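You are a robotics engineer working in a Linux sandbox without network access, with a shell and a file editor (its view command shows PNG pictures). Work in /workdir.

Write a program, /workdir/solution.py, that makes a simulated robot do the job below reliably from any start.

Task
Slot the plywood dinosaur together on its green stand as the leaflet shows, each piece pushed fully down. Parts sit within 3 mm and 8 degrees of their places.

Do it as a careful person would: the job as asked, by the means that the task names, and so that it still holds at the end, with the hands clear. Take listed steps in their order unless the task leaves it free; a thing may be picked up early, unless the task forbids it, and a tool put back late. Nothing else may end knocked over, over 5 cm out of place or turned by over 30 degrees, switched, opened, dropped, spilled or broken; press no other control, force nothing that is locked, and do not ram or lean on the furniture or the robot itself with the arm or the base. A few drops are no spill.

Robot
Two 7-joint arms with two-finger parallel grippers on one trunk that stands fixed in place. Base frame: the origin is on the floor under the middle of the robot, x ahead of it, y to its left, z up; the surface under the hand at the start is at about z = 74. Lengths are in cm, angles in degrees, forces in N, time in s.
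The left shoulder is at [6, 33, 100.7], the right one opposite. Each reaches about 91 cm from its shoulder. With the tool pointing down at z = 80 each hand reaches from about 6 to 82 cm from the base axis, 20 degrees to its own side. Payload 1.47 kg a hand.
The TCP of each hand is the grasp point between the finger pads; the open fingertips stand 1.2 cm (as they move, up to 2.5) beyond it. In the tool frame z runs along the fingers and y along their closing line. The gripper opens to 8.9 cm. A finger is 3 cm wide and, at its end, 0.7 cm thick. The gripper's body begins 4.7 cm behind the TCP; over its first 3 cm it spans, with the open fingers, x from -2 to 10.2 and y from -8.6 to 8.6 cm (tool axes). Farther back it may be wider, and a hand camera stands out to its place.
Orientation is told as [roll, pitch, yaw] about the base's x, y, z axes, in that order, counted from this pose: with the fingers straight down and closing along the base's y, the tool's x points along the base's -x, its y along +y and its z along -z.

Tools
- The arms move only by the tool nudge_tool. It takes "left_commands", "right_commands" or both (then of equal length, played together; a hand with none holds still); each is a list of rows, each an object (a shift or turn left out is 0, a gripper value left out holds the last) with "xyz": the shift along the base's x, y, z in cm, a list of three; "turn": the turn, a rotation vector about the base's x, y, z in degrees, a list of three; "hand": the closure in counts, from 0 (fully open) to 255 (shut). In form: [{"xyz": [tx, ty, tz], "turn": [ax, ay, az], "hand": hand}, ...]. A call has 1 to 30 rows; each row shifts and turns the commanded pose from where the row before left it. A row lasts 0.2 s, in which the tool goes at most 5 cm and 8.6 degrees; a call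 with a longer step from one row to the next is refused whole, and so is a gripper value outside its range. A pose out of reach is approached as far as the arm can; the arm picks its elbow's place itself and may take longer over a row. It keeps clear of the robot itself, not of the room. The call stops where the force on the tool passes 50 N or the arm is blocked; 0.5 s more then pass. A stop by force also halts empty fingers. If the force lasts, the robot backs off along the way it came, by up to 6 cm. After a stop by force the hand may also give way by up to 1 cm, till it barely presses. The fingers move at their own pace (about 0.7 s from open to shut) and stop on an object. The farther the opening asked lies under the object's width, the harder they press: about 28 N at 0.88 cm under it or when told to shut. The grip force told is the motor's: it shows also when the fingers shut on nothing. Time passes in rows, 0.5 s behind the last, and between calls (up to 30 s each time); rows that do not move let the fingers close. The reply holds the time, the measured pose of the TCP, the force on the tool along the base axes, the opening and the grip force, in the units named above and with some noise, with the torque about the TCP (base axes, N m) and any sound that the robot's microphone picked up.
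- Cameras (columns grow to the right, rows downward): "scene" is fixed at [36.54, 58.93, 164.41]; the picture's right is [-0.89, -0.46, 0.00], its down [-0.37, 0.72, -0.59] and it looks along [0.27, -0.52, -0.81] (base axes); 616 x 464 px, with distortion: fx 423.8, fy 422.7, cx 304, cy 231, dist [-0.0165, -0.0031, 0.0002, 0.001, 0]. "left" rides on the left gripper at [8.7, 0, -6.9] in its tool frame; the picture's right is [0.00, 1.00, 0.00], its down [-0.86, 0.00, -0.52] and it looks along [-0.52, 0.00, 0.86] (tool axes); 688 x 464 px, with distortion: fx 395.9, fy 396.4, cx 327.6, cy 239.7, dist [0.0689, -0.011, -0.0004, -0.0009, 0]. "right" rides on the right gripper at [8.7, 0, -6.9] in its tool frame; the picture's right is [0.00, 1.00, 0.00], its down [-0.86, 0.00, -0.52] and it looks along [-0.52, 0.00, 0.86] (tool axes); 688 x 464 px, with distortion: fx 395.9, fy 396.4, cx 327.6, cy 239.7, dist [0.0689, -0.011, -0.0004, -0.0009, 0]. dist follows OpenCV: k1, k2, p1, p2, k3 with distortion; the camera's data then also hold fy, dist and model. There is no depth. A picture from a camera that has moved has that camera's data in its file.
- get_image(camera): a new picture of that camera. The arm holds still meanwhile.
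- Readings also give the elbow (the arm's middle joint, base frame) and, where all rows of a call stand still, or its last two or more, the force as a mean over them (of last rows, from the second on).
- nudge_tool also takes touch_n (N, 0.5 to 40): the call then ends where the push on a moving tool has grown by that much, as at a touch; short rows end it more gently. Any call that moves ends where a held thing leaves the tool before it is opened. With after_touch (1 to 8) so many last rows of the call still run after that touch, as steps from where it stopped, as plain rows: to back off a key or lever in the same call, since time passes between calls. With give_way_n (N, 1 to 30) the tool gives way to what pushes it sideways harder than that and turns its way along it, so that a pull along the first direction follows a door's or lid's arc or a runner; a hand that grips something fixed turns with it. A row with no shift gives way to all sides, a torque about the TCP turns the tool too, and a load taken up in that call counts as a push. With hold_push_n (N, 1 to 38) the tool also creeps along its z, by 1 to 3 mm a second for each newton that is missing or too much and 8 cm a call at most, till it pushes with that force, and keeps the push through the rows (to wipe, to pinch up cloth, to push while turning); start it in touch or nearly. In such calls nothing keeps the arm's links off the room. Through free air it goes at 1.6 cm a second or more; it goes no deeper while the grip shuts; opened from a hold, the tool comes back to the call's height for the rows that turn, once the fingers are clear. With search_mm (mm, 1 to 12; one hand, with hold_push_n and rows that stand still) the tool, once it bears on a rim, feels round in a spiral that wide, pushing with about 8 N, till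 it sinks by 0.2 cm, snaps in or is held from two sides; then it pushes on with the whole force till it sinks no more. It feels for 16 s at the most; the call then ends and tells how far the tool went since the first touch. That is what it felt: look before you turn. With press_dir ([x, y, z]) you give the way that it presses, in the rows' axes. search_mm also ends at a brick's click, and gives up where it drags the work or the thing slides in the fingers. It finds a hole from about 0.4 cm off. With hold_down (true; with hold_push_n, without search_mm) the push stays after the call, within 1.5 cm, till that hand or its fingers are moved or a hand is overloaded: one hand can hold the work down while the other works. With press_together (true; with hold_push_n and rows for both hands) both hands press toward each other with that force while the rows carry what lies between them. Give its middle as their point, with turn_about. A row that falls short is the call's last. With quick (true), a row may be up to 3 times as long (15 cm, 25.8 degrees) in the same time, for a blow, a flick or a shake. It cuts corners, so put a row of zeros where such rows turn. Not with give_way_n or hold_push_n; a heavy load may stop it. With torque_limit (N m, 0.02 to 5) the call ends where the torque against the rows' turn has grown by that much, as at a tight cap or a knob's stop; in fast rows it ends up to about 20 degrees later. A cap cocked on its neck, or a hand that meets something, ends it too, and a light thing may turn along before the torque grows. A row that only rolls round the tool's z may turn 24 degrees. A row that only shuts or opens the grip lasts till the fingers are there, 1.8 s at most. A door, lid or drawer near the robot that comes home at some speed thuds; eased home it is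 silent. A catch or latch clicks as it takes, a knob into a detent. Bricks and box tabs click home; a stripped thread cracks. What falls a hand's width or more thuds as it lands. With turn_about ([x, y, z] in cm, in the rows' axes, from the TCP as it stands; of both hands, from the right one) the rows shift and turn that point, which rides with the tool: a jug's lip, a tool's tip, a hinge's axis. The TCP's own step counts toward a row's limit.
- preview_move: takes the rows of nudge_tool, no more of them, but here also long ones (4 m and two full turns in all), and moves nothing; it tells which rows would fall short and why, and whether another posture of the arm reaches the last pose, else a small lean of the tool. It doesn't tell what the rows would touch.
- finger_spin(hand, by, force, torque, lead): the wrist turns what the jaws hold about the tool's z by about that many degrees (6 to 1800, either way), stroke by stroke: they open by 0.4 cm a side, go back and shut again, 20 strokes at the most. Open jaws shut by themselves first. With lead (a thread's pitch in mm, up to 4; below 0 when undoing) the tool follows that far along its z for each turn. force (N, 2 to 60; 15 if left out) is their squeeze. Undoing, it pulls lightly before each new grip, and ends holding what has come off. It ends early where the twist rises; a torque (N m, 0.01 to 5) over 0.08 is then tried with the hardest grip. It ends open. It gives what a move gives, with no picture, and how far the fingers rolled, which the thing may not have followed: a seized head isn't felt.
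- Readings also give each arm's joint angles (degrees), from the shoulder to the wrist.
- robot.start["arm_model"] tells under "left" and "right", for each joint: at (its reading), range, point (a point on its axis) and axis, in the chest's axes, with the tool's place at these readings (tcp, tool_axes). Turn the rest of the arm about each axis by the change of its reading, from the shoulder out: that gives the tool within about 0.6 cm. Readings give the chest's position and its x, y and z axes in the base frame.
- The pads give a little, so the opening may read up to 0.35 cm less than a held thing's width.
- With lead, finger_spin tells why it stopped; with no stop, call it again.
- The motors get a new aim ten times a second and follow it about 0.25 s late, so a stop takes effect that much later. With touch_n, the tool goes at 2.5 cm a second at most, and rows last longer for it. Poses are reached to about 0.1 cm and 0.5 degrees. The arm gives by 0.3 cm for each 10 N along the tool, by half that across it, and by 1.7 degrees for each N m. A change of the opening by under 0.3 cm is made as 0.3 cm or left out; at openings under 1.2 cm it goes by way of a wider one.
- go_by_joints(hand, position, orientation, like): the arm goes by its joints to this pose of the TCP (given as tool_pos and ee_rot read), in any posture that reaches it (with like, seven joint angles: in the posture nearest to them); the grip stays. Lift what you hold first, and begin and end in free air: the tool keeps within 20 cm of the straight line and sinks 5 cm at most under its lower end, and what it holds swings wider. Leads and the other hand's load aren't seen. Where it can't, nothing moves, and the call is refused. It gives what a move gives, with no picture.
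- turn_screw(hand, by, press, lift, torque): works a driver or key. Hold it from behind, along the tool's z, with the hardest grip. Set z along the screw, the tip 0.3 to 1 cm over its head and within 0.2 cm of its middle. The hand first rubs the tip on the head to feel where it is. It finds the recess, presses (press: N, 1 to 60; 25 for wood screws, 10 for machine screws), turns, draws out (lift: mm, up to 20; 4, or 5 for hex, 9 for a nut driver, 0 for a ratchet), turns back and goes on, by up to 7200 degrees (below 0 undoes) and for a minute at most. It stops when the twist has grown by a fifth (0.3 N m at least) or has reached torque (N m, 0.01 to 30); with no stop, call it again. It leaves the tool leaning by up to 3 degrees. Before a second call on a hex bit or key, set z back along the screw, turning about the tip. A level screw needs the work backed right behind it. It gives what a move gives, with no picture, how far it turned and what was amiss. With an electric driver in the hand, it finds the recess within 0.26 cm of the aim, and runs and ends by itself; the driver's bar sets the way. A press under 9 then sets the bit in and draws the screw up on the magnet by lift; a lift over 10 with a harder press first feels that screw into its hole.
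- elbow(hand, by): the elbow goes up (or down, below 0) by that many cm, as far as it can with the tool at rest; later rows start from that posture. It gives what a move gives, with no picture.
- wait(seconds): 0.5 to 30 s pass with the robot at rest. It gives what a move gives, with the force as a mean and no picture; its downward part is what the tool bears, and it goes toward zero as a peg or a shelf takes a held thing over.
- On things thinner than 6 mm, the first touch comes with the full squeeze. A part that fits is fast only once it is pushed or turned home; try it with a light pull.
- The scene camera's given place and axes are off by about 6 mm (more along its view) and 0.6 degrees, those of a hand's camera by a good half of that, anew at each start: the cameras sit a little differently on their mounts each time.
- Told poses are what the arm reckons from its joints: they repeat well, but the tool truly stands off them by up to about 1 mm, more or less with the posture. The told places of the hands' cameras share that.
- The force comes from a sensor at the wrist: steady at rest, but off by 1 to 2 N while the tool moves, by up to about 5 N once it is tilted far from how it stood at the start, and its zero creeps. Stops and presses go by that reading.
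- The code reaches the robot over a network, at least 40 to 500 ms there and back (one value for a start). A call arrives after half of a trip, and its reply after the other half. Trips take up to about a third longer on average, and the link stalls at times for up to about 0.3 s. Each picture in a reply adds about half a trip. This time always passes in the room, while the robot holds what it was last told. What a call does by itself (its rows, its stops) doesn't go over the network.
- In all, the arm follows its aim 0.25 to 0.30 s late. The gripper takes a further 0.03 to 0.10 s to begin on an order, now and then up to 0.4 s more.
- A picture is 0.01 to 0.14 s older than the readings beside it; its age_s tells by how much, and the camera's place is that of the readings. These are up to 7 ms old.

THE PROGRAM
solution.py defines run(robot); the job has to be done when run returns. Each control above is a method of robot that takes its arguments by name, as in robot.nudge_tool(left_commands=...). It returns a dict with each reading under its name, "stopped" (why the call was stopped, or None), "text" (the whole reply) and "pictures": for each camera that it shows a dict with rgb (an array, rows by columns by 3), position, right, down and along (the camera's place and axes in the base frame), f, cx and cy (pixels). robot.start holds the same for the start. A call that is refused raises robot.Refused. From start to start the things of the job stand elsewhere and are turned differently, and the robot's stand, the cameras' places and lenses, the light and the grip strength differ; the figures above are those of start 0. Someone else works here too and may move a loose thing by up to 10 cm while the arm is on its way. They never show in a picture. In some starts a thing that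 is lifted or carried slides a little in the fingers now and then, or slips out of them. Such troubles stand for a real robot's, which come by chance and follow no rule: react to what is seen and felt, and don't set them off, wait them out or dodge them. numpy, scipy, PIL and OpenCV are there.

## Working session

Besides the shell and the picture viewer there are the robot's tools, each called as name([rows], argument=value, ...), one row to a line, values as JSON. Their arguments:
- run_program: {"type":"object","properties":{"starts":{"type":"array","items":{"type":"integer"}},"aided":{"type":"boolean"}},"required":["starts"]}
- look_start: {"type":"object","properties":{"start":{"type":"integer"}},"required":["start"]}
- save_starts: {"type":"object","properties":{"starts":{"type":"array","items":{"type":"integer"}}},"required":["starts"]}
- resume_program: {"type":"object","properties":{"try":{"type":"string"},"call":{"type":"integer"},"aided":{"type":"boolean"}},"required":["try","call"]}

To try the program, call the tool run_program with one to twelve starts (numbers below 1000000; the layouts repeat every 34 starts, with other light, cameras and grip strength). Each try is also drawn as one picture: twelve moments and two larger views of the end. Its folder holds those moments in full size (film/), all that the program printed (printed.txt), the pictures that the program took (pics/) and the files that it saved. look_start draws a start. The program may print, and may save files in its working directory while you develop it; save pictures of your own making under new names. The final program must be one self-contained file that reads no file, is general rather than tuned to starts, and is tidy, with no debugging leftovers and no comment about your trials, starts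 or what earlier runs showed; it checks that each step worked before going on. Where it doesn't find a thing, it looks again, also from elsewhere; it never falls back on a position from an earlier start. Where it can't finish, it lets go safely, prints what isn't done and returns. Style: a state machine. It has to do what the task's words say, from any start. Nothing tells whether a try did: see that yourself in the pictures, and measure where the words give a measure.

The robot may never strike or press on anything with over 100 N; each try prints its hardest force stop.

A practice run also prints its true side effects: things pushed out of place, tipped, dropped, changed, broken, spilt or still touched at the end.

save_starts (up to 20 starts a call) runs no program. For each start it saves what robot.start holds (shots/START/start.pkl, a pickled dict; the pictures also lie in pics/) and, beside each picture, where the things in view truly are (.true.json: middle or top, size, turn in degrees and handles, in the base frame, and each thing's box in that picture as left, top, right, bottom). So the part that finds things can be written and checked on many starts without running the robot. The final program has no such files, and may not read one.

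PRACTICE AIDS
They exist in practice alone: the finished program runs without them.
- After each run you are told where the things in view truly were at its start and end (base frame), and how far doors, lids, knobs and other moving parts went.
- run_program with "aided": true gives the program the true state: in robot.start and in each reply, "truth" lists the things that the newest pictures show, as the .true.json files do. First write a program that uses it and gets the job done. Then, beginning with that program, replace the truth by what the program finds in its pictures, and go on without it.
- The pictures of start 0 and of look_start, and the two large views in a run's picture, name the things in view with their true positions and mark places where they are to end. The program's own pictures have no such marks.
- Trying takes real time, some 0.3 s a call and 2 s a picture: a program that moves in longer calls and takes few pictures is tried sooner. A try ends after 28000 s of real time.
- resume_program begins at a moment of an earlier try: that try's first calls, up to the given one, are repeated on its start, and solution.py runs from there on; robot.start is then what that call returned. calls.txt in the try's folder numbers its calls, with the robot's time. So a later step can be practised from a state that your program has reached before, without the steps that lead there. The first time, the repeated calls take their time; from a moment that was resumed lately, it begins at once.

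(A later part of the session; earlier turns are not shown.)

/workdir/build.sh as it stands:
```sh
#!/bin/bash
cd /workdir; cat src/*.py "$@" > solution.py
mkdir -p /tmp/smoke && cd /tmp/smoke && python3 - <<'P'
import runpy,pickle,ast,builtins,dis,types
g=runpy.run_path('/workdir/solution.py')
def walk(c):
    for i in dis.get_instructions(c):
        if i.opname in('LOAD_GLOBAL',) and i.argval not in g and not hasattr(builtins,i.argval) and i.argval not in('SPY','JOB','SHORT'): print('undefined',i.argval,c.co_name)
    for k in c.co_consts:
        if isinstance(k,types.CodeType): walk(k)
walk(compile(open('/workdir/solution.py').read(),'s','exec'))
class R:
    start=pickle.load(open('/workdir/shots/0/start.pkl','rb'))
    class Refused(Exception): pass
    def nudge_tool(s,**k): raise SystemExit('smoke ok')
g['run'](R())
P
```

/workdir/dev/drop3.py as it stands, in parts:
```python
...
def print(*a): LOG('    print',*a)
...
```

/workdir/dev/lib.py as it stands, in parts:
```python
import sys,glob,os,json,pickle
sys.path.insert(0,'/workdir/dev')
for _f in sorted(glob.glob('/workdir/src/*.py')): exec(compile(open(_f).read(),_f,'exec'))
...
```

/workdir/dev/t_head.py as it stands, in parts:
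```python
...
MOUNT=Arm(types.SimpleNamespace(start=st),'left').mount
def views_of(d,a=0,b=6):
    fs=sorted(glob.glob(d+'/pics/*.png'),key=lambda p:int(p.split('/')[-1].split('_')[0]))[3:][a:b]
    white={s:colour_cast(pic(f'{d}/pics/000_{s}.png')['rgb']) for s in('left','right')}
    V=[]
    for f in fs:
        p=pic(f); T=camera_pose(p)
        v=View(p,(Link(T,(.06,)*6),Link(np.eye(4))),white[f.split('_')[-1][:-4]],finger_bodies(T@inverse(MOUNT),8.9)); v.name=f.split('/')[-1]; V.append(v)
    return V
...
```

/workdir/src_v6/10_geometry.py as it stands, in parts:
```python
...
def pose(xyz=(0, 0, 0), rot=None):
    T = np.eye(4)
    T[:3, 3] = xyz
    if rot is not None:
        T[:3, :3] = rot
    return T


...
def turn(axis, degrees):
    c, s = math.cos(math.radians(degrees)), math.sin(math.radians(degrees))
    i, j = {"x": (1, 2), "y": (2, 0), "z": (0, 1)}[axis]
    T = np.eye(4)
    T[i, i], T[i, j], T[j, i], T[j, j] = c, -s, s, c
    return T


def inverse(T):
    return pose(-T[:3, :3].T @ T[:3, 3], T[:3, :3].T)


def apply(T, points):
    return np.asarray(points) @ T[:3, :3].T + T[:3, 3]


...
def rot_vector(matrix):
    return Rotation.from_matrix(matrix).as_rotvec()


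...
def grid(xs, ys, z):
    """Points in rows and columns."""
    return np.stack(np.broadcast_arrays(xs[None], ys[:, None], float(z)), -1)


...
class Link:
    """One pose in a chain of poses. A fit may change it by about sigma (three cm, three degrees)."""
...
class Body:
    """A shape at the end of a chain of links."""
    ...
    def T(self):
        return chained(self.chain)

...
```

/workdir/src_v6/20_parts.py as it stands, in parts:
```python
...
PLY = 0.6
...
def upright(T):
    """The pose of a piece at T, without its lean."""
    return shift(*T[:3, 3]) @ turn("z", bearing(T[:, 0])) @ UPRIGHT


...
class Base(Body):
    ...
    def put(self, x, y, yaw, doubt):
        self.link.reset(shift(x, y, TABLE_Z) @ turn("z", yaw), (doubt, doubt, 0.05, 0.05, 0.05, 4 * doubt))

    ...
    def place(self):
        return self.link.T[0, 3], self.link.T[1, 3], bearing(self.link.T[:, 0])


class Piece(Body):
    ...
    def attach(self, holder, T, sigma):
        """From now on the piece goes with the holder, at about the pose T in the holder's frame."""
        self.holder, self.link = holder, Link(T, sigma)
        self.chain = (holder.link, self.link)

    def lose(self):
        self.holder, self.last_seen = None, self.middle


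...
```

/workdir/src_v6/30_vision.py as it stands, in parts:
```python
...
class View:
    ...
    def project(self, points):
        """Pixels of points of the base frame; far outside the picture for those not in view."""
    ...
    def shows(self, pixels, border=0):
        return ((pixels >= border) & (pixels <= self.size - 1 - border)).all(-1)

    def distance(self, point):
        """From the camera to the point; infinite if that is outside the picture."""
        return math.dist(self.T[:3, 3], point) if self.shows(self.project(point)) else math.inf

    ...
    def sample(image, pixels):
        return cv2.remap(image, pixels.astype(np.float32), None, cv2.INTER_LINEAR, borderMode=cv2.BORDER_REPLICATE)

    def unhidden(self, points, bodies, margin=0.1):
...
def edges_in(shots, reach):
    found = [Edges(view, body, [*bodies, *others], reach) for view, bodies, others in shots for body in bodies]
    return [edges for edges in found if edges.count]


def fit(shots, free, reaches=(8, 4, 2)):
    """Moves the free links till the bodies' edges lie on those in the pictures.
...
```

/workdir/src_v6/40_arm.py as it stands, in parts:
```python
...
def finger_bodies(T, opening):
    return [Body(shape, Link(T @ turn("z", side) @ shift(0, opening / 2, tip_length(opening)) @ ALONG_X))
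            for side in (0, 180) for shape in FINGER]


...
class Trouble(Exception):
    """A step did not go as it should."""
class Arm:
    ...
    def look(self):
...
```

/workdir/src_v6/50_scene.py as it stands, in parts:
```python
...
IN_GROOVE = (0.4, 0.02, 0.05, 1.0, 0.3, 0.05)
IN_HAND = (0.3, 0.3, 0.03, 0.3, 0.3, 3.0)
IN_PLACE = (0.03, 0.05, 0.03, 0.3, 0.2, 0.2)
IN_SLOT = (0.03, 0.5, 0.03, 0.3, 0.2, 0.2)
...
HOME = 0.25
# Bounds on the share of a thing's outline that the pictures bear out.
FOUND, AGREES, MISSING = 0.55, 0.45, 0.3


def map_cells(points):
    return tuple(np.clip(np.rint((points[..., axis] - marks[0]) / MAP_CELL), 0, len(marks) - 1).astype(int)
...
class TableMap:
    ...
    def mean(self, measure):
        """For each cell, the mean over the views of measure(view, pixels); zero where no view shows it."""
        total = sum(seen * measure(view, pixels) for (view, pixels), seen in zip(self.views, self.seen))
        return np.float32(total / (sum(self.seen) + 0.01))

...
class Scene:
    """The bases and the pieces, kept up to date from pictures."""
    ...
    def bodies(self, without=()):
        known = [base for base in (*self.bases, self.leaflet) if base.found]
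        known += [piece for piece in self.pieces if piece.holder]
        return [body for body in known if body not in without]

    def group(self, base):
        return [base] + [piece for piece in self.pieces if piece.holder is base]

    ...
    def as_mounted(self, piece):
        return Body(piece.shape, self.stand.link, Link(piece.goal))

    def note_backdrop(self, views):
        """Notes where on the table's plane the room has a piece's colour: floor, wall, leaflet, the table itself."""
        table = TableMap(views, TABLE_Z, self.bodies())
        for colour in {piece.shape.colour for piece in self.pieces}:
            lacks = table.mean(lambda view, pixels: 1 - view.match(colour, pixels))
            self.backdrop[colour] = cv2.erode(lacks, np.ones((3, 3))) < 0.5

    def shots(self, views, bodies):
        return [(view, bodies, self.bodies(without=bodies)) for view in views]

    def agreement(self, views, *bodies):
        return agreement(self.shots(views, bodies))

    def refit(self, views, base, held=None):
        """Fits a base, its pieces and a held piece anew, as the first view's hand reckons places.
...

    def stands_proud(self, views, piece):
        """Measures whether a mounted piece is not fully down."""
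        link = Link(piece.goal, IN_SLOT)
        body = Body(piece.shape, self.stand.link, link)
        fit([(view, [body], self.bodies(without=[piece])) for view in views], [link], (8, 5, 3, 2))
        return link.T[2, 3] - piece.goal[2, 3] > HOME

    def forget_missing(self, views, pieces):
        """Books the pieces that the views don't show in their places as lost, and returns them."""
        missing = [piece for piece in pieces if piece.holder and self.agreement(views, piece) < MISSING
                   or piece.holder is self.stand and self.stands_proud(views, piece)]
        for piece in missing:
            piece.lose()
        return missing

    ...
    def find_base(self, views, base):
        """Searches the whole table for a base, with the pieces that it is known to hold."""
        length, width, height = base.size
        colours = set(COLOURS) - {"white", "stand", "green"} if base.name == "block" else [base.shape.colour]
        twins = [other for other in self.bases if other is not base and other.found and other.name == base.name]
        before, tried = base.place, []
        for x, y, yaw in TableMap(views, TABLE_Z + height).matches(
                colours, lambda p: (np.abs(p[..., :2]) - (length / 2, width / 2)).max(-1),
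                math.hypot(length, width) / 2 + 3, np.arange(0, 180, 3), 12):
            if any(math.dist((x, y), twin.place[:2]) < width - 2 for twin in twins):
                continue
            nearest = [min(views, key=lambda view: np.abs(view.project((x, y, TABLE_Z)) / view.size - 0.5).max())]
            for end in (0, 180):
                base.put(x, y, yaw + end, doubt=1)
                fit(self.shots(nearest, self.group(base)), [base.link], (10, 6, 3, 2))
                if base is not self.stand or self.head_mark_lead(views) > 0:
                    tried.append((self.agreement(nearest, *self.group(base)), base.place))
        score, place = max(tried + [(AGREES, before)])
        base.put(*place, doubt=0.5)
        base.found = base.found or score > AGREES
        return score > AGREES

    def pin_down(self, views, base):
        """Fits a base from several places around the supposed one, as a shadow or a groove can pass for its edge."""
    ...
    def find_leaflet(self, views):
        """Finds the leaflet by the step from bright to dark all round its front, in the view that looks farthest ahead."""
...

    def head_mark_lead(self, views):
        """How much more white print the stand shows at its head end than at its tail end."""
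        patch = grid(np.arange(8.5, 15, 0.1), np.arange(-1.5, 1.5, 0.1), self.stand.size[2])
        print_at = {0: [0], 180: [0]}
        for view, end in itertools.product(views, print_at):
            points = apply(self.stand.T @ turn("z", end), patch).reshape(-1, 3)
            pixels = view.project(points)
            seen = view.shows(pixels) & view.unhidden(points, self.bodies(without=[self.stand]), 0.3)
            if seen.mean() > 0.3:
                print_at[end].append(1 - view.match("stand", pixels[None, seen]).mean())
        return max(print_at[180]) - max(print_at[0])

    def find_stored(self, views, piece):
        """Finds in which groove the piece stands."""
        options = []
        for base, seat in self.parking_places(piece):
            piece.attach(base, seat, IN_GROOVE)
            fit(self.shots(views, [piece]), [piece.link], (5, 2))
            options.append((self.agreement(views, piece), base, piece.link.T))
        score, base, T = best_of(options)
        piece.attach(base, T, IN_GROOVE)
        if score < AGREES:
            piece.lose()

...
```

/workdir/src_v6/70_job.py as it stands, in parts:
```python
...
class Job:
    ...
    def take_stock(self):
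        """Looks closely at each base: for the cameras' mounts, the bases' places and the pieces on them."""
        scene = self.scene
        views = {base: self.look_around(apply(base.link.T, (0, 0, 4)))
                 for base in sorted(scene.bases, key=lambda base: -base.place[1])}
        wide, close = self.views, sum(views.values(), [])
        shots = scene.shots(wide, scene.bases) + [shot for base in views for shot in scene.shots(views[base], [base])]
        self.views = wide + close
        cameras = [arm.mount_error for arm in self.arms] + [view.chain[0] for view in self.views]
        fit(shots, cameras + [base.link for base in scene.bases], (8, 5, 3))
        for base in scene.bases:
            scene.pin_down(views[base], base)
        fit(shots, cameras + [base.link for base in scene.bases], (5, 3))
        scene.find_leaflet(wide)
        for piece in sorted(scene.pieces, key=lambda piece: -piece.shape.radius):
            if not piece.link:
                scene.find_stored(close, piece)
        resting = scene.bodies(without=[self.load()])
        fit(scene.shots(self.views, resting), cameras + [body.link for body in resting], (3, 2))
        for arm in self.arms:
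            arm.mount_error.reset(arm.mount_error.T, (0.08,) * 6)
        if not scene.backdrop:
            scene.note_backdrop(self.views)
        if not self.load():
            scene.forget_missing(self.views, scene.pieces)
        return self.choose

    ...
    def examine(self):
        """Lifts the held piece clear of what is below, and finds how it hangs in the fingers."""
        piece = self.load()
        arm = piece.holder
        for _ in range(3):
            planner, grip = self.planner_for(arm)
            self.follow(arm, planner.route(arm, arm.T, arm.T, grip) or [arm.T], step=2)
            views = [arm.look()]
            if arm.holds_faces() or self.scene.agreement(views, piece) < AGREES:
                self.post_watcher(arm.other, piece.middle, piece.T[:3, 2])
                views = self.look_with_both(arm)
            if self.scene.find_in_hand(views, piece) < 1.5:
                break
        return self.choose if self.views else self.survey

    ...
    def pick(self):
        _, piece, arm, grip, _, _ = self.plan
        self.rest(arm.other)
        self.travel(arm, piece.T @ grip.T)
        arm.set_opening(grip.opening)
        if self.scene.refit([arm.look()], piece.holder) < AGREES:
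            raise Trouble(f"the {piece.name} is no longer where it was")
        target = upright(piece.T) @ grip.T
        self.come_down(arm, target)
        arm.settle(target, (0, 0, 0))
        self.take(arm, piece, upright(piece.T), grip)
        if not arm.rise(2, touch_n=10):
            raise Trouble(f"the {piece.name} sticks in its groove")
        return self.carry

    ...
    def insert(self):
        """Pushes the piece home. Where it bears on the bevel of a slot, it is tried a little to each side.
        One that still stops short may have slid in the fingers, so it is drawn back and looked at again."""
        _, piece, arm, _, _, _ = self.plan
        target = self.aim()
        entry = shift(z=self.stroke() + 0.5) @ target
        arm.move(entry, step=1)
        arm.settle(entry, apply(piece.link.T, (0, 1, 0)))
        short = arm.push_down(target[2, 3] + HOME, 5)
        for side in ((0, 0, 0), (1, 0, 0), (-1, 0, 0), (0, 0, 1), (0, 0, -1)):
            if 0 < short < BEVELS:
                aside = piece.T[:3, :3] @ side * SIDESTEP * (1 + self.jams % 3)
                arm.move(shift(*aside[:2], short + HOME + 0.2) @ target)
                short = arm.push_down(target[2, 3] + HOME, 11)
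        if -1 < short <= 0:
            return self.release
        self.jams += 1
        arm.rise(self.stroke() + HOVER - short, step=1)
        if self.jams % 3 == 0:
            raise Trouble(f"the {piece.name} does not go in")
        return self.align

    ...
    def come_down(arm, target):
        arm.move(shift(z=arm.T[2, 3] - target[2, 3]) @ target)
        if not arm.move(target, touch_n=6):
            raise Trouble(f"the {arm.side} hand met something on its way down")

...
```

View /workdir/view/s458.png

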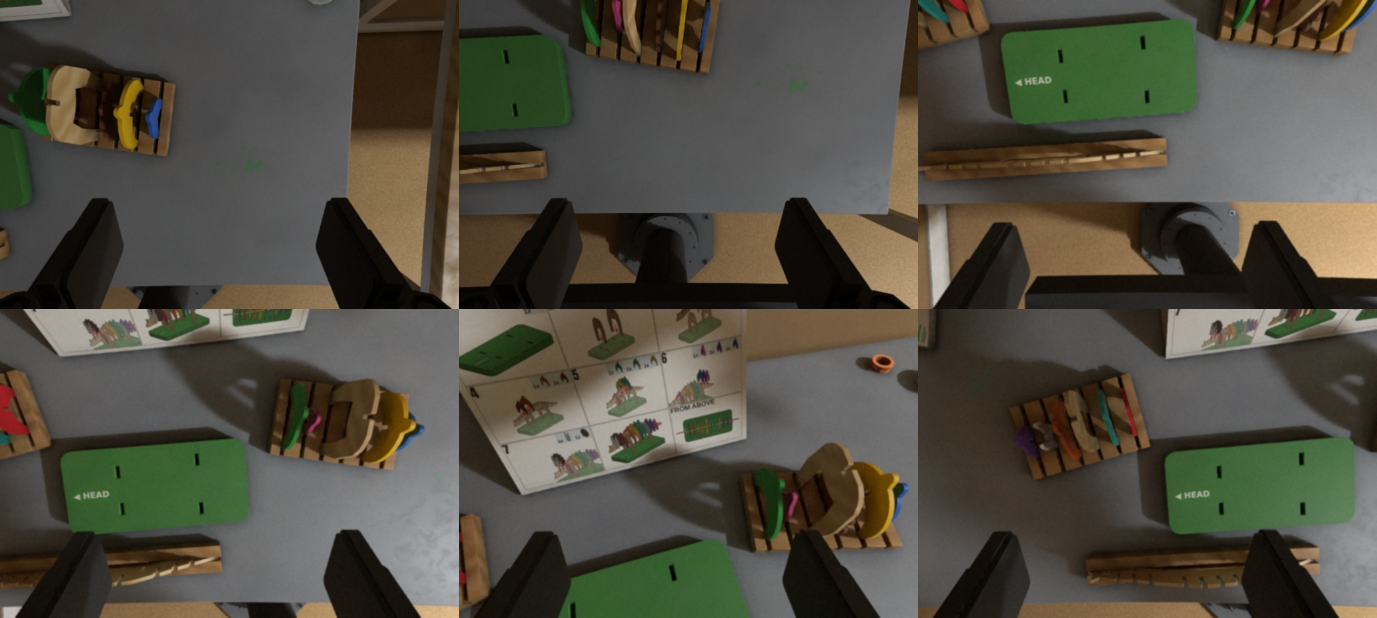

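```bash
cd /workdir && export OMP_NUM_THREADS=1 OPENBLAS_NUM_THREADS=1 && nproc && cat > /tmp/h2.py <<'P'
import sys; sys.path.insert(0,'/workdir/dev')
from t_head import *
from multiprocessing import Pool
def one(d):
    V=views_of(d,0,22); S=Scene(); S.find_base(V[:6],S.stand)
    if d.endswith('458'): x,y,w=S.stand.place; S.stand.put(x,y,w+180,.5)
    patch=grid(np.arange(8.5,15,.1),np.arange(-1.5,1.5,.1),2.6); o={180:[],0:[]}
    for v in V:
        for end in o:
            pts=apply(S.stand.T@turn('z',end),patch); px=v.project(pts)
            if v.shows(px).all() and v.unhidden(pts.reshape(-1,3),[],.3).all():
                rgb=v.sample(v.rgb,px)+1
                o[end].append(cv2.morphologyEx(rgb.min(-1)/rgb.max(-1),cv2.MORPH_TOPHAT,np.ones((13,13))).mean())
    f=lambda a:'n%2d %.3f %.3f %.3f'%(len(a),min(a),np.median(a),max(a))
    return f'{d[5:]} yaw {S.stand.place[2]:5.0f} head {f(o[180])} tail {f(o[0])}'
with Pool(4) as p: print(*p.map(one,[d[:-5] for d in sorted(glob.glob('runs/*/pics')) if len(glob.glob(d+'/*.png'))>25]),sep='\n')
P
python3 /tmp/h2.py
```

```text
1
033_start434 yaw   -99 head n13 0.083 0.092 0.099 tail n15 0.004 0.006 0.007
033_start436 yaw   -82 head n11 0.027 0.081 0.095 tail n13 0.009 0.011 0.014
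033_start437 yaw   -98 head n 6 0.073 0.082 0.089 tail n12 0.004 0.005 0.012
033_start439 yaw   -87 head n10 0.075 0.091 0.103 tail n13 0.005 0.006 0.011
033_start442 yaw   -74 head n15 0.046 0.087 0.099 tail n11 0.008 0.011 0.016
033_start443 yaw  -100 head n 9 0.077 0.090 0.101 tail n12 0.006 0.011 0.013
033_start444 yaw   -75 head n12 0.036 0.084 0.096 tail n11 0.007 0.011 0.019
033_start445 yaw  -107 head n10 0.051 0.100 0.108 tail n12 0.007 0.009 0.026
034_start437 yaw   -98 head n 6 0.075 0.081 0.092 tail n12 0.003 0.005 0.013
034_start442 yaw   -74 head n15 0.049 0.085 0.097 tail n11 0.009 0.010 0.016
035_start434 yaw   -99 head n11 0.082 0.094 0.099 tail n15 0.004 0.005 0.007
035_start436 yaw   -82 head n 9 0.026 0.081 0.097 tail n12 0.009 0.011 0.014
035_start443 yaw  -100 head n 9 0.076 0.088 0.100 tail n12 0.006 0.011 0.013
036_start446 yaw   -86 head n12 0.079 0.090 0.102 tail n12 0.003 0.004 0.005
036_start447 yaw   -77 head n13 0.050 0.090 0.100 tail n11 0.004 0.009 0.014
036_start448 yaw   -83 head n12 0.031 0.087 0.095 tail n12 0.004 0.007 0.007
036_start449 yaw  -105 head n 9 0.085 0.089 0.093 tail n13 0.004 0.006 0.016
036_start450 yaw   -84 head n12 0.037 0.091 0.101 tail n15 0.012 0.019 0.025
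036_start451 yaw   -84 head n12 0.080 0.093 0.100 tail n 9 0.003 0.004 0.006
036_start452 yaw   -86 head n11 0.079 0.086 0.097 tail n10 0.007 0.009 0.013
036_start453 yaw   -99 head n15 0.034 0.089 0.105 tail n13 0.005 0.006 0.009
036_start454 yaw   -99 head n13 0.040 0.093 0.106 tail n11 0.006 0.010 0.030
036_start455 yaw   -94 head n11 0.072 0.083 0.094 tail n15 0.005 0.006 0.013
036_start456 yaw   -89 head n11 0.041 0.091 0.110 tail n10 0.005 0.013 0.015
036_start457 yaw   -77 head n11 0.047 0.090 0.109 tail n 8 0.005 0.006 0.007
037_start458 yaw   -85 head n12 0.074 0.097 0.109 tail n13 0.008 0.012 0.016
037_start459 yaw   -99 head n10 0.080 0.089 0.100 tail n12 0.006 0.009 0.024
037_start460 yaw   -88 head n13 0.054 0.084 0.098 tail n15 0.007 0.009 0.012
037_start461 yaw   -96 head n15 0.066 0.094 0.119 tail n10 0.008 0.009 0.013
037_start462 yaw   -86 head n11 0.079 0.089 0.097 tail n12 0.006 0.008 0.009
037_start463 yaw   -87 head n11 0.083 0.089 0.097 tail n10 0.003 0.004 0.005
037_start464 yaw   132 head n11 0.028 0.083 0.089 tail n14 0.004 0.008 0.009
037_start465 yaw   -90 head n12 0.065 0.096 0.111 tail n11 0.010 0.013 0.015
037_start466 yaw   120 head n10 0.042 0.090 0.112 tail n14 0.005 0.008 0.018
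037_start467 yaw   -95 head n12 0.072 0.085 0.098 tail n14 0.009 0.014 0.016
037_start468 yaw   -99 head n13 0.077 0.087 0.095 tail n15 0.009 0.012 0.014
037_start469 yaw   -99 head n11 0.064 0.089 0.101 tail n11 0.004 0.004 0.007
```

```bash
cd /workdir && export OMP_NUM_THREADS=1 OPENBLAS_NUM_THREADS=1 && python3 - <<'P'
import re
S='/workdir/src/50_scene.py'; J='/workdir/src/70_job.py'
s=open(S).read()
old='''                if base is not self.stand or self.head_mark_lead(views) > 0:
                    tried.append((self.agreement(nearest, *self.group(base)), base.place))
'''
assert old in s
s=s.replace(old,'''                tried.append((self.agreement(nearest, *self.group(base)), base.place))
''')
a=s.index('    def head_mark_lead'); b=s.index('    def find_stored')
s=s[:a]+'''    def print_at(self, views, end):
        """How much white print the stand shows at its head (-1) or tail (1) end: fine strokes count, a sheen doesn't."""
        points = apply(self.stand.T, grid(end * np.arange(8.5, 15, 0.1), np.arange(-1.5, 1.5, 0.1), self.stand.size[2]))
        amounts = [FAINT_PRINT]
        for view in views:
            pixels = view.project(points)
            if view.shows(pixels).all() and view.unhidden(points.reshape(-1, 3), self.bodies([self.stand]), 0.3).all():
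                rgb = view.sample(view.rgb, pixels) + 1
                amounts.append(cv2.morphologyEx(rgb.min(-1) / rgb.max(-1), cv2.MORPH_TOPHAT, np.ones((13, 13))).mean())
        return np.median(amounts)

    def orient_stand(self, views):
        """Tells the ends of the bare stand apart by the word HEAD; later on, its pieces do that."""
        if self.group(self.stand) == [self.stand] and self.print_at(views, 1) > self.print_at(views, -1):
            x, y, yaw = self.stand.place
            self.stand.put(x, y, yaw + 180, doubt=0.5)

'''+s[b:]
s=s.replace('''FOUND, AGREES, MISSING = 0.55, 0.45, 0.3
''','''FOUND, AGREES, MISSING = 0.55, 0.45, 0.3
# Half way between what plain paint and the stand's lettering measure.
FAINT_PRINT = 0.045
''')
open(S,'w').write(s)
j=open(J).read()
old='''        scene.find_leaflet(wide)
'''
assert old in j
j=j.replace(old,'''        scene.orient_stand(self.views)
'''+old).replace('does not go in','did not go in')
open(J,'w').write(j)
P
./build.sh
cat > /tmp/h3.py <<'P'
import sys; sys.path.insert(0,'/workdir/dev')
from t_head import *
for d in [d[:-5] for d in sorted(glob.glob('runs/03[67]*/pics'))]:
    V=views_of(d,0,22); S=Scene(); S.find_base(V[:6],S.stand); x,y,w=S.stand.place; o=[]
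    for e in(0,180):
        S.stand.put(x,y,w+e,.5); S.orient_stand(V); o.append(round(S.stand.place[2]))
    print(d[-3:],o,round(S.print_at(V,-1),3),round(S.print_at(V,1),3),end=' | ')
P
python3 /tmp/h3.py; echo; ls runs/037_start459/pics/*.png | sed 's/.*\///;s/.png//;s/_left/l/;s/_right/r/' | sort -n | tr '\n' ' '
```

```text
446 [-86, -86] 0.09 0.004 | 447 [-77, -77] 0.091 0.009 | 448 [-83, -83] 0.086 0.007 | 449 [-105, -105] 0.088 0.007 | 450 [-84, -84] 0.088 0.019 | 451 [-84, -84] 0.094 0.005 | 452 [-86, -86] 0.088 0.009 | 453 [-99, -99] 0.089 0.007 | 454 [-99, -99] 0.093 0.01 | 455 [-94, -94] 0.081 0.006 | 456 [-89, -89] 0.093 0.014 | 457 [-77, -77] 0.091 0.007 | 458 [-85, -85] 0.096 0.012 | 459 [-99, -99] 0.09 0.009 | 460 [-88, -88] 0.084 0.009 | 461 [-96, -96] 0.094 0.009 | 462 [-86, -86] 0.089 0.008 | 463 [-87, -87] 0.089 0.004 | 464 [132, 132] 0.067 0.008 | 465 [-90, -90] 0.096 0.013 | 466 [120, 120] 0.09 0.008 | 467 [-95, -95] 0.085 0.014 | 468 [-99, -99] 0.088 0.013 | 469 [-99, -99] 0.088 0.005 | 
000_scene 000l 000r 007r 010r 014l 016l 018l 021l 024l 026l 029l 031l 033l 036l 039l 041l 043l 046l 049l 051l 054l 056l 062l 073l 079l 080r 090l 091r 099l 110l 116l 117r 129l 130r 138l 147l 152l 153r 159l 161r 167l 178l 182l 183r 189l 190r 196l 205l 209l 210r 217l 218r 225l 236l 240l 241r 251l 252r 258l 268l 272l 273r 279l 280r 285l 296r 298r 302l 304l 307l 309l 311l 313l 315l 317l 319l 322l 324l 326l 328l 330l 333l 336l 339l 343l 347r 349r 352r 356r 363l 371r 373r 377l 380l 382l 384l 386l 388l 391l 394l 396l 398l 400l 403l 405l 407l 410l 413l 416l 420l 425l 433l 437l 438r 444l 445r 451l 460l 464l 466r 471l 472r 478l 488l 492l 493r 498l 499r 505l 514l 518l 519r 526l 527r 533l 543l 547l 548r 558l 559r 565l 575l 579l 580r 588l 589r 594l 596l 598l smoke ok
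```

```bash
cd /workdir && python3 - <<'P'
import cv2,numpy as np
ims=[]
for n in '285_left 311_left 363_left 386_left 391_left 425_left'.split():
    im=cv2.resize(cv2.imread(f'runs/037_start459/pics/{n}.png'),(516,348),interpolation=cv2.INTER_AREA); cv2.putText(im,n,(5,20),0,.7,(255,255,255),2); ims.append(im)
cv2.imwrite('view/f459.png',np.vstack([np.hstack(ims[i:i+3]) for i in range(0,6,3)]))
P
```

```text
(no output)
```

View /workdir/view/f459.png

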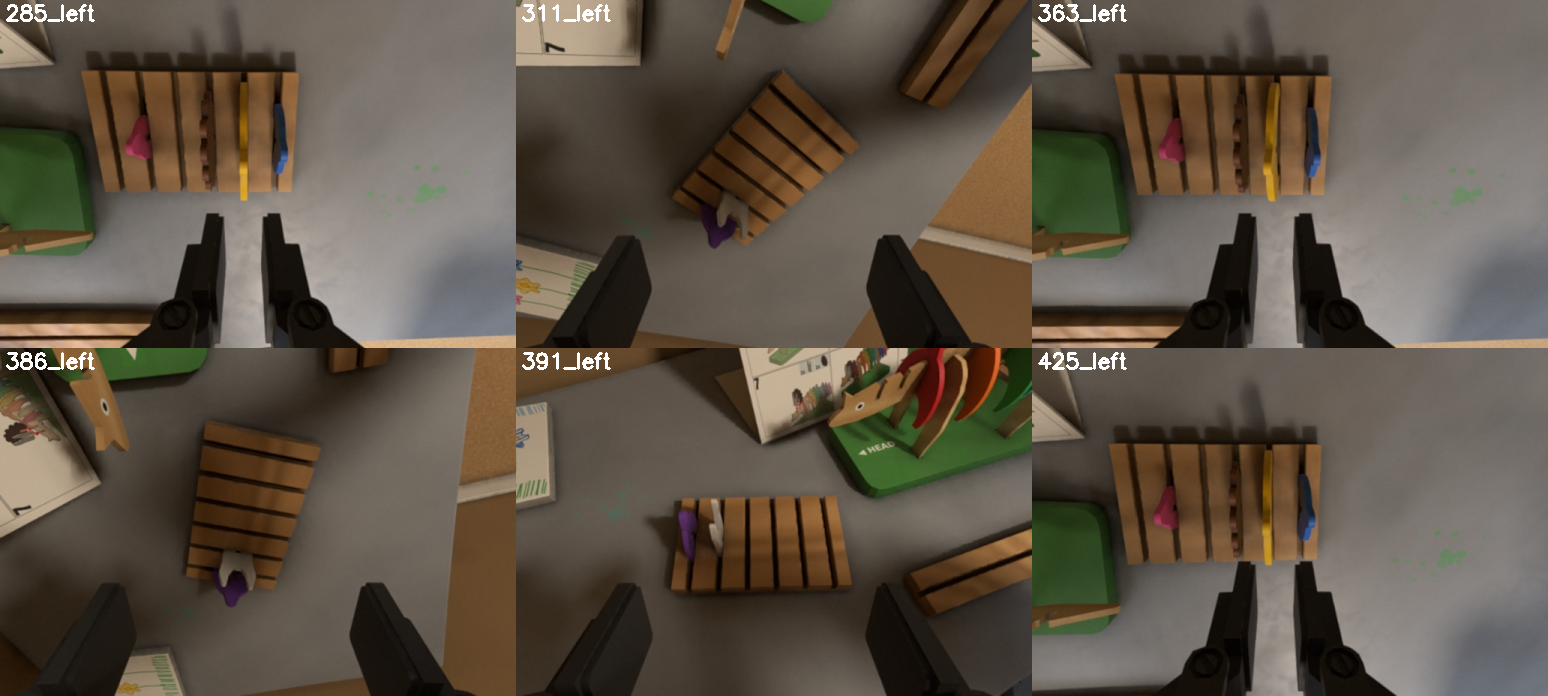

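```bash
cd /workdir && export OMP_NUM_THREADS=1 OPENBLAS_NUM_THREADS=1 && cat > dev/t_lean.py <<'P'
import sys; sys.path.insert(0,'/workdir/dev')
from t_head import *
np.set_printoptions(precision=2,suppress=True)
d='runs/037_start459'
A=views_of(d,0,999); num=lambda v:int(v.name.split('_')[0])
me={s:Link(np.eye(4),(.25,)*6) for s in('left','right')}
for v in A: v.chain=(v.chain[0],me[v.name[4:-4]])
V=A[:22]; S=Scene()
for b in S.bases: S.find_base(V[:6],b)
cams=list(me.values())+[v.chain[0] for v in V]
fit(S.shots(V,S.bases),cams+[b.link for b in S.bases],(8,5,3))
for p in sorted(S.pieces,key=lambda p:-p.shape.radius): S.find_stored(V[6:],p)
fit(S.shots(V,S.bodies()),cams+[b.link for b in S.bodies()],(3,2)); S.orient_stand(V); S.note_backdrop(V)
for p in S.pieces[:7]: p.attach(S.stand,p.goal,IN_PLACE)
Y=S.pieces[7]; T0=Y.T; B=Y.holder; Y.lose()
def between(a,b):
    W=[v for v in A if a<=num(v)<=b]
    fit(S.shots(W,S.bodies()),[v.chain[0] for v in W],(5,3,2)); return W
if __name__=='__main__':
  for a,b in((43,51),(285,285),(330,356),(363,363),(410,420),(425,425)):
    W=between(a,b); o=[]
    for lean in(-6,0,6):
        body=Body(Y.shape,Link(T0@turn('x',lean),(.4,.05,.1,4,.5,.3))); sh=[(v,[body],S.bodies()) for v in W]; fit(sh,list(body.chain),(8,5,3,2))
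        D=inverse(T0)@body.T; o.append(f'{agreement(sh):.2f} {D[:3,3]} {np.degrees(rot_vector(D[:3,:3]))[0]:.1f}')
    print(a,b,len(W),*o,sep=' | ')
P
python3 dev/t_lean.py; grep -n -B14 -A3 "met something on its way down" runs/035_start436/log.txt | cut -c1-200
```

```text
43 | 51 | 4 | 0.91 [-0.02 -0.   -0.01] 0.0 | 0.91 [-0.02 -0.   -0.01] 0.0 | 0.91 [-0.02 -0.   -0.01] 0.1
285 | 285 | 1 | 0.95 [0.03 0.02 0.12] -0.8 | 0.94 [ 0.03  0.01 -0.01] 0.0 | 0.92 [ 0.02  0.01 -0.02] 0.1
330 | 356 | 9 | 0.95 [0.29 0.06 0.04] -3.9 | 0.95 [0.28 0.06 0.04] -3.8 | 0.69 [ 0.3  -0.01 -0.27] 0.2
363 | 363 | 1 | 0.95 [0.31 0.01 0.04] -3.8 | 0.95 [0.31 0.01 0.04] -3.8 | 0.63 [ 0.29 -0.01  0.16] -1.1
410 | 420 | 4 | 0.91 [0.3  0.04 0.13] -4.0 | 0.91 [0.3  0.03 0.13] -4.0 | 0.93 [0.3  0.03 0.11] -3.9
425 | 425 | 1 | 0.95 [ 0.31  0.   -0.01] -3.2 | 0.94 [ 0.31  0.01 -0.01] -3.1 | 0.33 [-0.1  -0.03  0.4 ] -1.8
113-    refit_piece ['197_left', '198_right'] [(0.91), (0.93)] [ 0.   -0.   -0.    0.01 -0.    0.  ]
114-    refit ['197_left', '198_right'] stand 0.94 [ 0.   -0.   -0.02  0.03 -0.01  0.01] ('cam', ([ 0.01, -0.  , -0.09,  0.01, -0.  ,  0.03]))
115-      held [(0.91), (0.92)] [ 0.01  0.06 -0.    0.14 -0.18 -0.03]
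116-[198 369s] insert
117-      push entry [ 0.05  4.48 -0.01  0.11 -0.18  0.08] F [ 0.13 -0.9  -0.18] M [-0.02 -0.   -0.02]
118-      push 5 [ 0.11  0.02 -0.03  0.11 -0.18  0.18] F [ 0.27 -0.2   0.24] M [-0.02 -0.02  0.02]
119-    INSERT backbone [ 0.11  0.02 -0.03  0.11 -0.18  0.18] shorts [0.02] 
120-[200 376s] release
121-    refit ['203_left', '204_right'] stand 0.91 [-0.01 -0.   -0.03  0.03 -0.01  0.01] ('cam', ([-0.01,  0.01, -0.07,  0.01, -0.  ,  0.02]))
122-    seen [0.9]
123-[204 380s] choose
124-  PLAN orange rib left stand cost 1.6 w0.6 at [0.  9.6] dir [ 0. -1.  0.]
125-[204 380s] pick
126-    refit ['210_left'] block 0.84 [ 0.04  0.01  0.03  0.01 -0.   -0.03]
127:  TROUBLE the left hand met something on its way down
128-      arms [(([  54.92,   59.31,   88.24, -174.33,   44.43,   -0.69]), [-15.8, 21.4, -14.2, 104.2, 6.6, 54.8, -61.4], 1.6), (([ 54.  , -55.02, 110.03, 179.9 ,  -0.47,  -0.31]), [-25.1, 10.9, 0.6, 
129:    print Setback: the left hand met something on its way down.
130-[212 396s] withdraw
131-[214 399s] survey
132-[230 420s] take_stock
```

```bash
cd /workdir && export OMP_NUM_THREADS=1 OPENBLAS_NUM_THREADS=1 && python3 - <<'P'
S='/workdir/src/50_scene.py'; J='/workdir/src/70_job.py'
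s=open(S).read()
old=s[s.index('    def stands_proud'):s.index('    def forget_missing')]
s=s.replace(old,'''    def measure(self, views, piece, T, sigma):
        """The pose near T at which the views show the piece. Nothing is booked."""
        body = Body(piece.shape, Link(T, sigma))
        fit([(view, [body], self.bodies(without=[piece])) for view in views], list(body.chain), (8, 5, 3, 2))
        return body.T

    def stands_proud(self, views, piece):
        """Whether a mounted piece is not fully down."""
        home = self.as_mounted(piece).T
        return self.measure(views, piece, home, IN_SLOT)[2, 3] - home[2, 3] > HOME

    def lean(self, views, piece):
        """The shift from where the top of a piece would be, if it stood upright in its groove, to where it is."""
        T, top = upright(piece.T), (0, piece.shape.high[1] - 1, 0)
        aside = apply(inverse(T) @ self.measure(views, piece, piece.T, LEANING), top)[2]
        return T[:3, 2] * aside * (abs(aside) > PLY / 2)

''')
s=s.replace('''IN_HAND = (''','''LEANING = (0.2, 0.02, 0.05, 3.0, 0.3, 0.05)
IN_HAND = (''',1)
open(S,'w').write(s)
j=open(J).read()
old='''        if self.scene.refit([arm.look()], piece.holder) < AGREES:
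            raise Trouble(f"the {piece.name} is no longer where it was")
        target = upright(piece.T) @ grip.T
        self.come_down(arm, target)
'''
assert old in j
j=j.replace(old,'''        views = [arm.look()]
        if self.scene.refit(views, piece.holder) < AGREES:
            raise Trouble(f"the {piece.name} is no longer where it was")
        target = upright(piece.T) @ grip.T
        self.come_down(arm, pose(self.scene.lean(views, piece)) @ target)
''')
open(J,'w').write(j)
P
./build.sh
cat > dev/t_lean2.py <<'P'
import sys; sys.path.insert(0,'/workdir/dev')
from t_head import *
for d in [d[:-5] for d in sorted(glob.glob(sys.argv[1]+'/pics'))]:
    A=views_of(d,0,999)
    me={s:Link(np.eye(4),(.25,)*6) for s in('left','right')}
    for v in A: v.chain=(v.chain[0],me[v.name.split('_')[1][:-4]])
    V=A[:20]; S=Scene()
    for b in S.bases: S.find_base(V[:6],b)
    cams=list(me.values())+[v.chain[0] for v in V]
    fit(S.shots(V,S.bases),cams+[b.link for b in S.bases],(8,5,3))
    for b in S.bases: S.pin_down(sorted(V,key=lambda v:v.distance(b.middle))[:4],b)
    for p in sorted(S.pieces,key=lambda p:-p.shape.radius): S.find_stored(V[6:],p)
    fit(S.shots(V,S.bodies()),cams+[b.link for b in S.bodies()],(3,2))
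    o=[]
    for v in A[20:]:
        T=v.T@inverse(MOUNT)
        for p in S.pieces:
            if p.holder and abs(T[:3,1]@p.T[:3,2])>.995:
                q=apply(inverse(p.T),T[:3,3])
                if abs(q[2])<.9 and abs(q[0])<4 and q[1]<32:
                    v.blinds=finger_bodies(T,1.6); a=S.refit([v],p.holder)
                    o.append('%.2f'%apply(inverse(upright(p.T))@S.measure([v],p,p.T,LEANING),(0,p.shape.high[1]-1,0))[2]+('' if a>.6 else '?')); 
                    if not(d.endswith('459') and p.name=='yellow rib'): p.lose()
    print(d[-3:],len(o),*sorted(o,key=lambda s:-abs(float(s.strip('?'))))[:4],flush=True)
P
timeout 570 python3 dev/t_lean2.py 'runs/03[67]*'
```

```text
446 13 0.08 0.06 0.04 0.04
447 13 -0.08 0.06 -0.04 -0.03
448 12 -0.10 0.09 0.04 0.03
449 13 0.07 0.04 0.03 0.02
450 13 -0.07 -0.06 -0.03 0.03
451 13 -0.13 -0.12 0.04 -0.03
452 13 0.14 -0.07 -0.07 0.06
453 12 -0.10 -0.06 0.05 0.04
454 13 -0.09 0.07 -0.06 0.04
455 13 -0.91 0.04 0.03 0.03
456 13 0.05 0.04 -0.03 0.03
457 13 0.04 0.03 -0.02 -0.02
458 1 0.01
459 15 -0.71 -0.66 -0.06 -0.04
460 13 -0.08 0.03 0.03 -0.02
461 13 0.06 0.05 -0.03 0.03
462 13 0.12 -0.07 0.05 0.03
463 13 -0.09 -0.04 -0.04 0.04
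464 13 0.08 0.07 0.05 0.04
465 13 0.12 -0.09 0.09 -0.07
466 13 -0.10 0.05 -0.03 0.02
467 13 -0.04 0.04 0.03 0.03
468 12 -0.03 -0.03 -0.02 0.02
469 13 -0.05 0.04 0.03 0.03smoke ok
```

```bash
cd /workdir && export OMP_NUM_THREADS=1 OPENBLAS_NUM_THREADS=1 && python3 - <<'P'
s=open('dev/t_lean2.py').read()
s=s.replace("                    if not(d.endswith","""                    if abs(float(o[-1].strip('?')))>.3:
                        M=S.measure([v],p,p.T,LEANING); b=Body(p.shape,Link(M)); u=Body(p.shape,Link(upright(p.T))); oth=S.bodies([p])
                        print(v.name,p.name,q.round(1),round(a,2),agreement([(v,[b],oth)]),agreement([(v,[u],oth)]))
                        im=cv2.resize(np.uint8(np.clip(v.rgb[:,:,::-1]*1.3,0,255)),None,fx=1.5,fy=1.5)
                        for B,c in((b,(0,0,255)),(u,(0,255,0))):
                            for e in edges_in([(v,[B],oth)],2):
                                for x in e.pixels: cv2.circle(im,tuple(int(k) for k in (x+.5)*1.5),1,c,-1)
                        cv2.imwrite('view/lean.png',im)
                    if not(d.endswith""")
open('/tmp/l3.py','w').write(s)
P
python3 /tmp/l3.py runs/036_start455
```

```text
138_left.png front legs [-0.1 24.5  0. ] 0.83 0.12605042016806722 0.13131313131313133
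455 13 -0.91 0.04 0.03 0.03
```

View /workdir/view/lean.png

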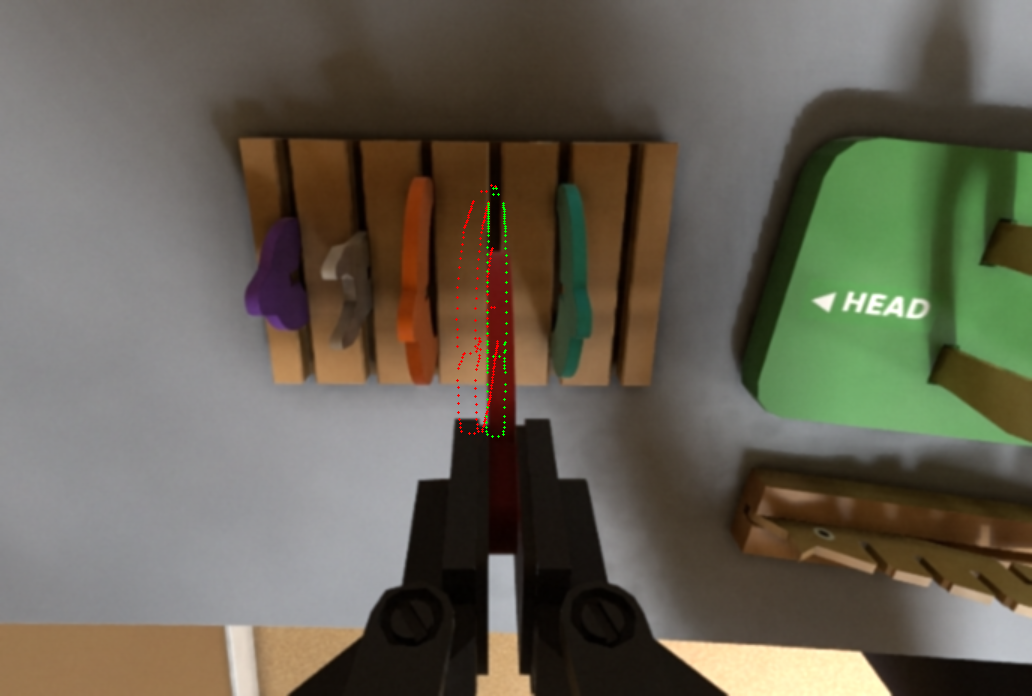

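```bash
cd /workdir && export OMP_NUM_THREADS=1 OPENBLAS_NUM_THREADS=1 && ./build.sh; cp -r src src_v7; cp solution.py keep/solution_v7.py; md5sum solution.py; diff -r src_v6 src | grep -c '^[<>]'; awk 'length>128' solution.py
```

```text
94ba089dce42886e60bdb028137e1155  solution.py
59smoke ok
```

run_program(starts=[458,459])

```text
start 458: the program ran to its end; ended at 764 s after 434 calls; force stops 0; side effects: none; picture: runs/038_start458/film.png
truly, at the start (base frame, cm): dinosaur stand middle [57.2, 30.8, 75.3], turned -85.0 degrees; dinosaur backbone middle [42.5, 40.6, 78.8], turned -86.0 degrees; front legs piece middle [68.3, 60.1, 82.1], turned -74.0 degrees; hind legs piece middle [68.3, 0.9, 82.2], turned -98.0 degrees; dinosaur rib middle [70.2, 53.4, 79.6], turned -74.0 degrees; dinosaur rib middle [67.3, 63.5, 80.3], turned -74.0 degrees; dinosaur rib middle [67.3, -6.0, 80.7], turned -98.0 degrees; dinosaur rib middle [69.3, 7.9, 80.5], turned -98.0 degrees; dinosaur rib middle [69.2, 56.8, 80.0], turned -74.0 degrees; dinosaur rib middle [66.8, -9.5, 79.1], turned -98.0 degrees; dinosaur rib middle [65.4, 70.2, 78.6], turned -74.0 degrees; dinosaur rib middle [68.8, 4.4, 78.1], turned -98.0 degrees; neck frill middle [67.8, -2.5, 79.0], turned -98.0 degrees; horns piece middle [66.3, 66.8, 78.8], turned -74.0 degrees; grooved batten middle [42.5, 40.5, 75.1], turned -86.0 degrees; slotted parts block middle [68.1, -0.8, 75.1], turned -98.0 degrees
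truly, at the end (base frame, cm): dinosaur stand middle [57.2, 30.8, 75.3], turned -85.0 degrees; dinosaur backbone middle [57.2, 30.9, 87.2], turned -85.0 degrees; front legs piece middle [56.7, 37.3, 82.1], turned -85.0 degrees; hind legs piece middle [57.8, 23.4, 82.2], turned -85.0 degrees; dinosaur rib middle [56.5, 40.2, 86.9], turned -85.0 degrees; dinosaur rib middle [56.9, 34.6, 87.7], turned -85.0 degrees; dinosaur rib middle [57.1, 31.8, 87.8], turned -86.0 degrees; dinosaur rib middle [57.4, 29.0, 87.8], turned -85.0 degrees; dinosaur rib middle [57.6, 26.2, 88.1], turned -85.0 degrees; dinosaur rib middle [58.0, 20.6, 87.1], turned -85.0 degrees; dinosaur rib middle [58.3, 17.8, 86.1], turned -85.0 degrees; dinosaur rib middle [58.5, 15.0, 85.2], turned -85.0 degrees; neck frill middle [56.2, 42.9, 88.6], turned -86.0 degrees; horns piece middle [56.0, 45.7, 88.0], turned -85.0 degrees; slotted parts block middle [67.8, 61.8, 75.1], turned -74.0 degrees; grooved batten middle [42.5, 40.5, 75.1], turned -86.0 degrees
All pieces are mounted.

start 459: the program ran to its end; ended at 691 s after 430 calls; force stops 0; side effects: none; picture: runs/038_start459/film.png
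truly, at the start (base frame, cm): dinosaur stand middle [59.6, 30.0, 75.3], turned -99.0 degrees; dinosaur backbone middle [38.0, 30.1, 78.8], turned -98.0 degrees; front legs piece middle [55.1, 62.6, 82.1], turned -117.0 degrees; hind legs piece middle [63.5, 1.8, 82.2], turned -96.0 degrees; dinosaur rib middle [52.0, 56.3, 79.6], turned -117.0 degrees; dinosaur rib middle [56.7, 65.7, 80.3], turned -117.0 degrees; dinosaur rib middle [62.8, -5.2, 80.7], turned -96.0 degrees; dinosaur rib middle [64.2, 8.8, 80.5], turned -96.0 degrees; dinosaur rib middle [53.5, 59.4, 80.0], turned -117.0 degrees; dinosaur rib middle [62.5, -8.6, 79.1], turned -96.0 degrees; dinosaur rib middle [59.8, 72.0, 78.6], turned -117.0 degrees; dinosaur rib middle [63.8, 5.3, 78.1], turned -96.0 degrees; neck frill middle [63.1, -1.7, 79.0], turned -96.0 degrees; horns piece middle [58.2, 68.9, 78.8], turned -117.0 degrees; grooved batten middle [38.0, 29.9, 75.1], turned -98.0 degrees; slotted parts block middle [63.3, 0.1, 75.1], turned -96.0 degrees
truly, at the end (base frame, cm): dinosaur stand middle [59.6, 30.0, 75.3], turned -99.0 degrees; dinosaur backbone middle [59.7, 30.2, 87.2], turned -99.0 degrees; front legs piece middle [60.6, 36.5, 82.1], turned -99.0 degrees; hind legs piece middle [58.5, 22.7, 82.2], turned -99.0 degrees; dinosaur rib middle [61.1, 39.3, 86.9], turned -99.0 degrees; dinosaur rib middle [60.2, 33.8, 87.7], turned -99.0 degrees; dinosaur rib middle [59.8, 31.0, 87.8], turned -99.0 degrees; dinosaur rib middle [59.4, 28.3, 87.8], turned -99.0 degrees; dinosaur rib middle [58.9, 25.5, 88.1], turned -99.0 degrees; dinosaur rib middle [58.1, 20.0, 87.1], turned -99.0 degrees; dinosaur rib middle [57.6, 17.2, 86.1], turned -99.0 degrees; dinosaur rib middle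 [57.2, 14.4, 85.2], turned -99.0 degrees; neck frill middle [61.5, 42.1, 88.6], turned -98.0 degrees; horns piece middle [62.0, 44.9, 88.0], turned -99.0 degrees; slotted parts block middle [55.9, 64.1, 75.1], turned -117.0 degrees; dinosaur leaflet middle [81.4, 34.3, 87.3], turned -90.0 degrees
All pieces are mounted.
```

```bash
cd /workdir && python3 - <<'P'
import glob
fs=sorted((f.split('/')[-1] for f in glob.glob('runs/037_start459/pics/*.png')),key=lambda p:int(p.split('_')[0]))[3:]
L=[l.strip() for l in open('runs/037_start459/calls.txt') if 'get_image' in l]
print(len(fs),len(L),L[fs.index('296_right.png')])
P
```

```text
147 147 259 411.2 s get_image
```

resume_program(try="037_start459", call=259)

```text
start 459: the program crashed; ended at 411 s after 0 calls; force stops 0; side effects: none; picture: runs/039_start459/film.png
truly, at the start (base frame, cm): dinosaur stand middle [59.6, 30.0, 75.3], turned -99.0 degrees; dinosaur backbone middle [38.0, 30.1, 78.8], turned -98.0 degrees; front legs piece middle [55.1, 62.6, 82.1], turned -117.0 degrees; hind legs piece middle [63.5, 1.8, 82.2], turned -96.0 degrees; dinosaur rib middle [52.0, 56.3, 79.6], turned -117.0 degrees; dinosaur rib middle [56.7, 65.7, 80.3], turned -117.0 degrees; dinosaur rib middle [62.8, -5.2, 80.7], turned -96.0 degrees; dinosaur rib middle [64.2, 8.8, 80.5], turned -96.0 degrees; dinosaur rib middle [53.5, 59.4, 80.0], turned -117.0 degrees; dinosaur rib middle [62.5, -8.6, 79.1], turned -96.0 degrees; dinosaur rib middle [59.8, 72.0, 78.6], turned -117.0 degrees; dinosaur rib middle [63.8, 5.3, 78.1], turned -96.0 degrees; neck frill middle [63.1, -1.7, 79.0], turned -96.0 degrees; horns piece middle [58.2, 68.9, 78.8], turned -117.0 degrees; grooved batten middle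 [38.0, 29.9, 75.1], turned -98.0 degrees; slotted parts block middle [63.3, 0.1, 75.1], turned -96.0 degrees
truly, at the end (base frame, cm): dinosaur stand middle [59.6, 30.0, 75.3], turned -99.0 degrees; dinosaur backbone middle [59.7, 30.2, 87.2], turned -99.0 degrees; front legs piece middle [60.7, 36.5, 82.1], turned -99.0 degrees; hind legs piece middle [58.5, 22.7, 82.2], turned -99.0 degrees; dinosaur rib middle [61.1, 39.3, 86.9], turned -99.0 degrees; dinosaur rib middle [60.3, 33.8, 87.7], turned -99.0 degrees; dinosaur rib middle [63.1, -4.5, 80.7], turned -96.0 degrees; dinosaur rib middle [59.4, 28.3, 87.8], turned -98.0 degrees; dinosaur rib middle [58.9, 25.5, 88.1], turned -98.0 degrees; dinosaur rib middle [62.5, -8.3, 79.1], turned -96.0 degrees; dinosaur rib middle [59.8, 72.0, 78.6], turned -117.0 degrees; dinosaur rib middle [63.8, 5.6, 78.1], turned -96.0 degrees; neck frill middle [63.1, -1.3, 79.0], turned -96.0 degrees; horns piece middle [58.2, 68.9, 78.8], turned -117.0 degrees; slotted parts block middle [55.9, 64.1, 75.1], turned -117.0 degrees; dinosaur leaflet middle [81.4, 34.3, 87.3], turned -90.0 degrees
Traceback (most recent call last):
  File "solution.py", line 2098, in run
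    Job(robot).run()
    ~~~^^^^^^^
  File "solution.py", line 1643, in __init__
    self.arms = left, right = Arm(robot, "left"), Arm(robot, "right")
                              ~~~^^^^^^^^^^^^^^^
  File "solution.py", line 687, in __init__
    picture = start["pictures"][side]
              ~~~~~~~~~~~~~~~~~^^^^^^
KeyError: 'left'
```

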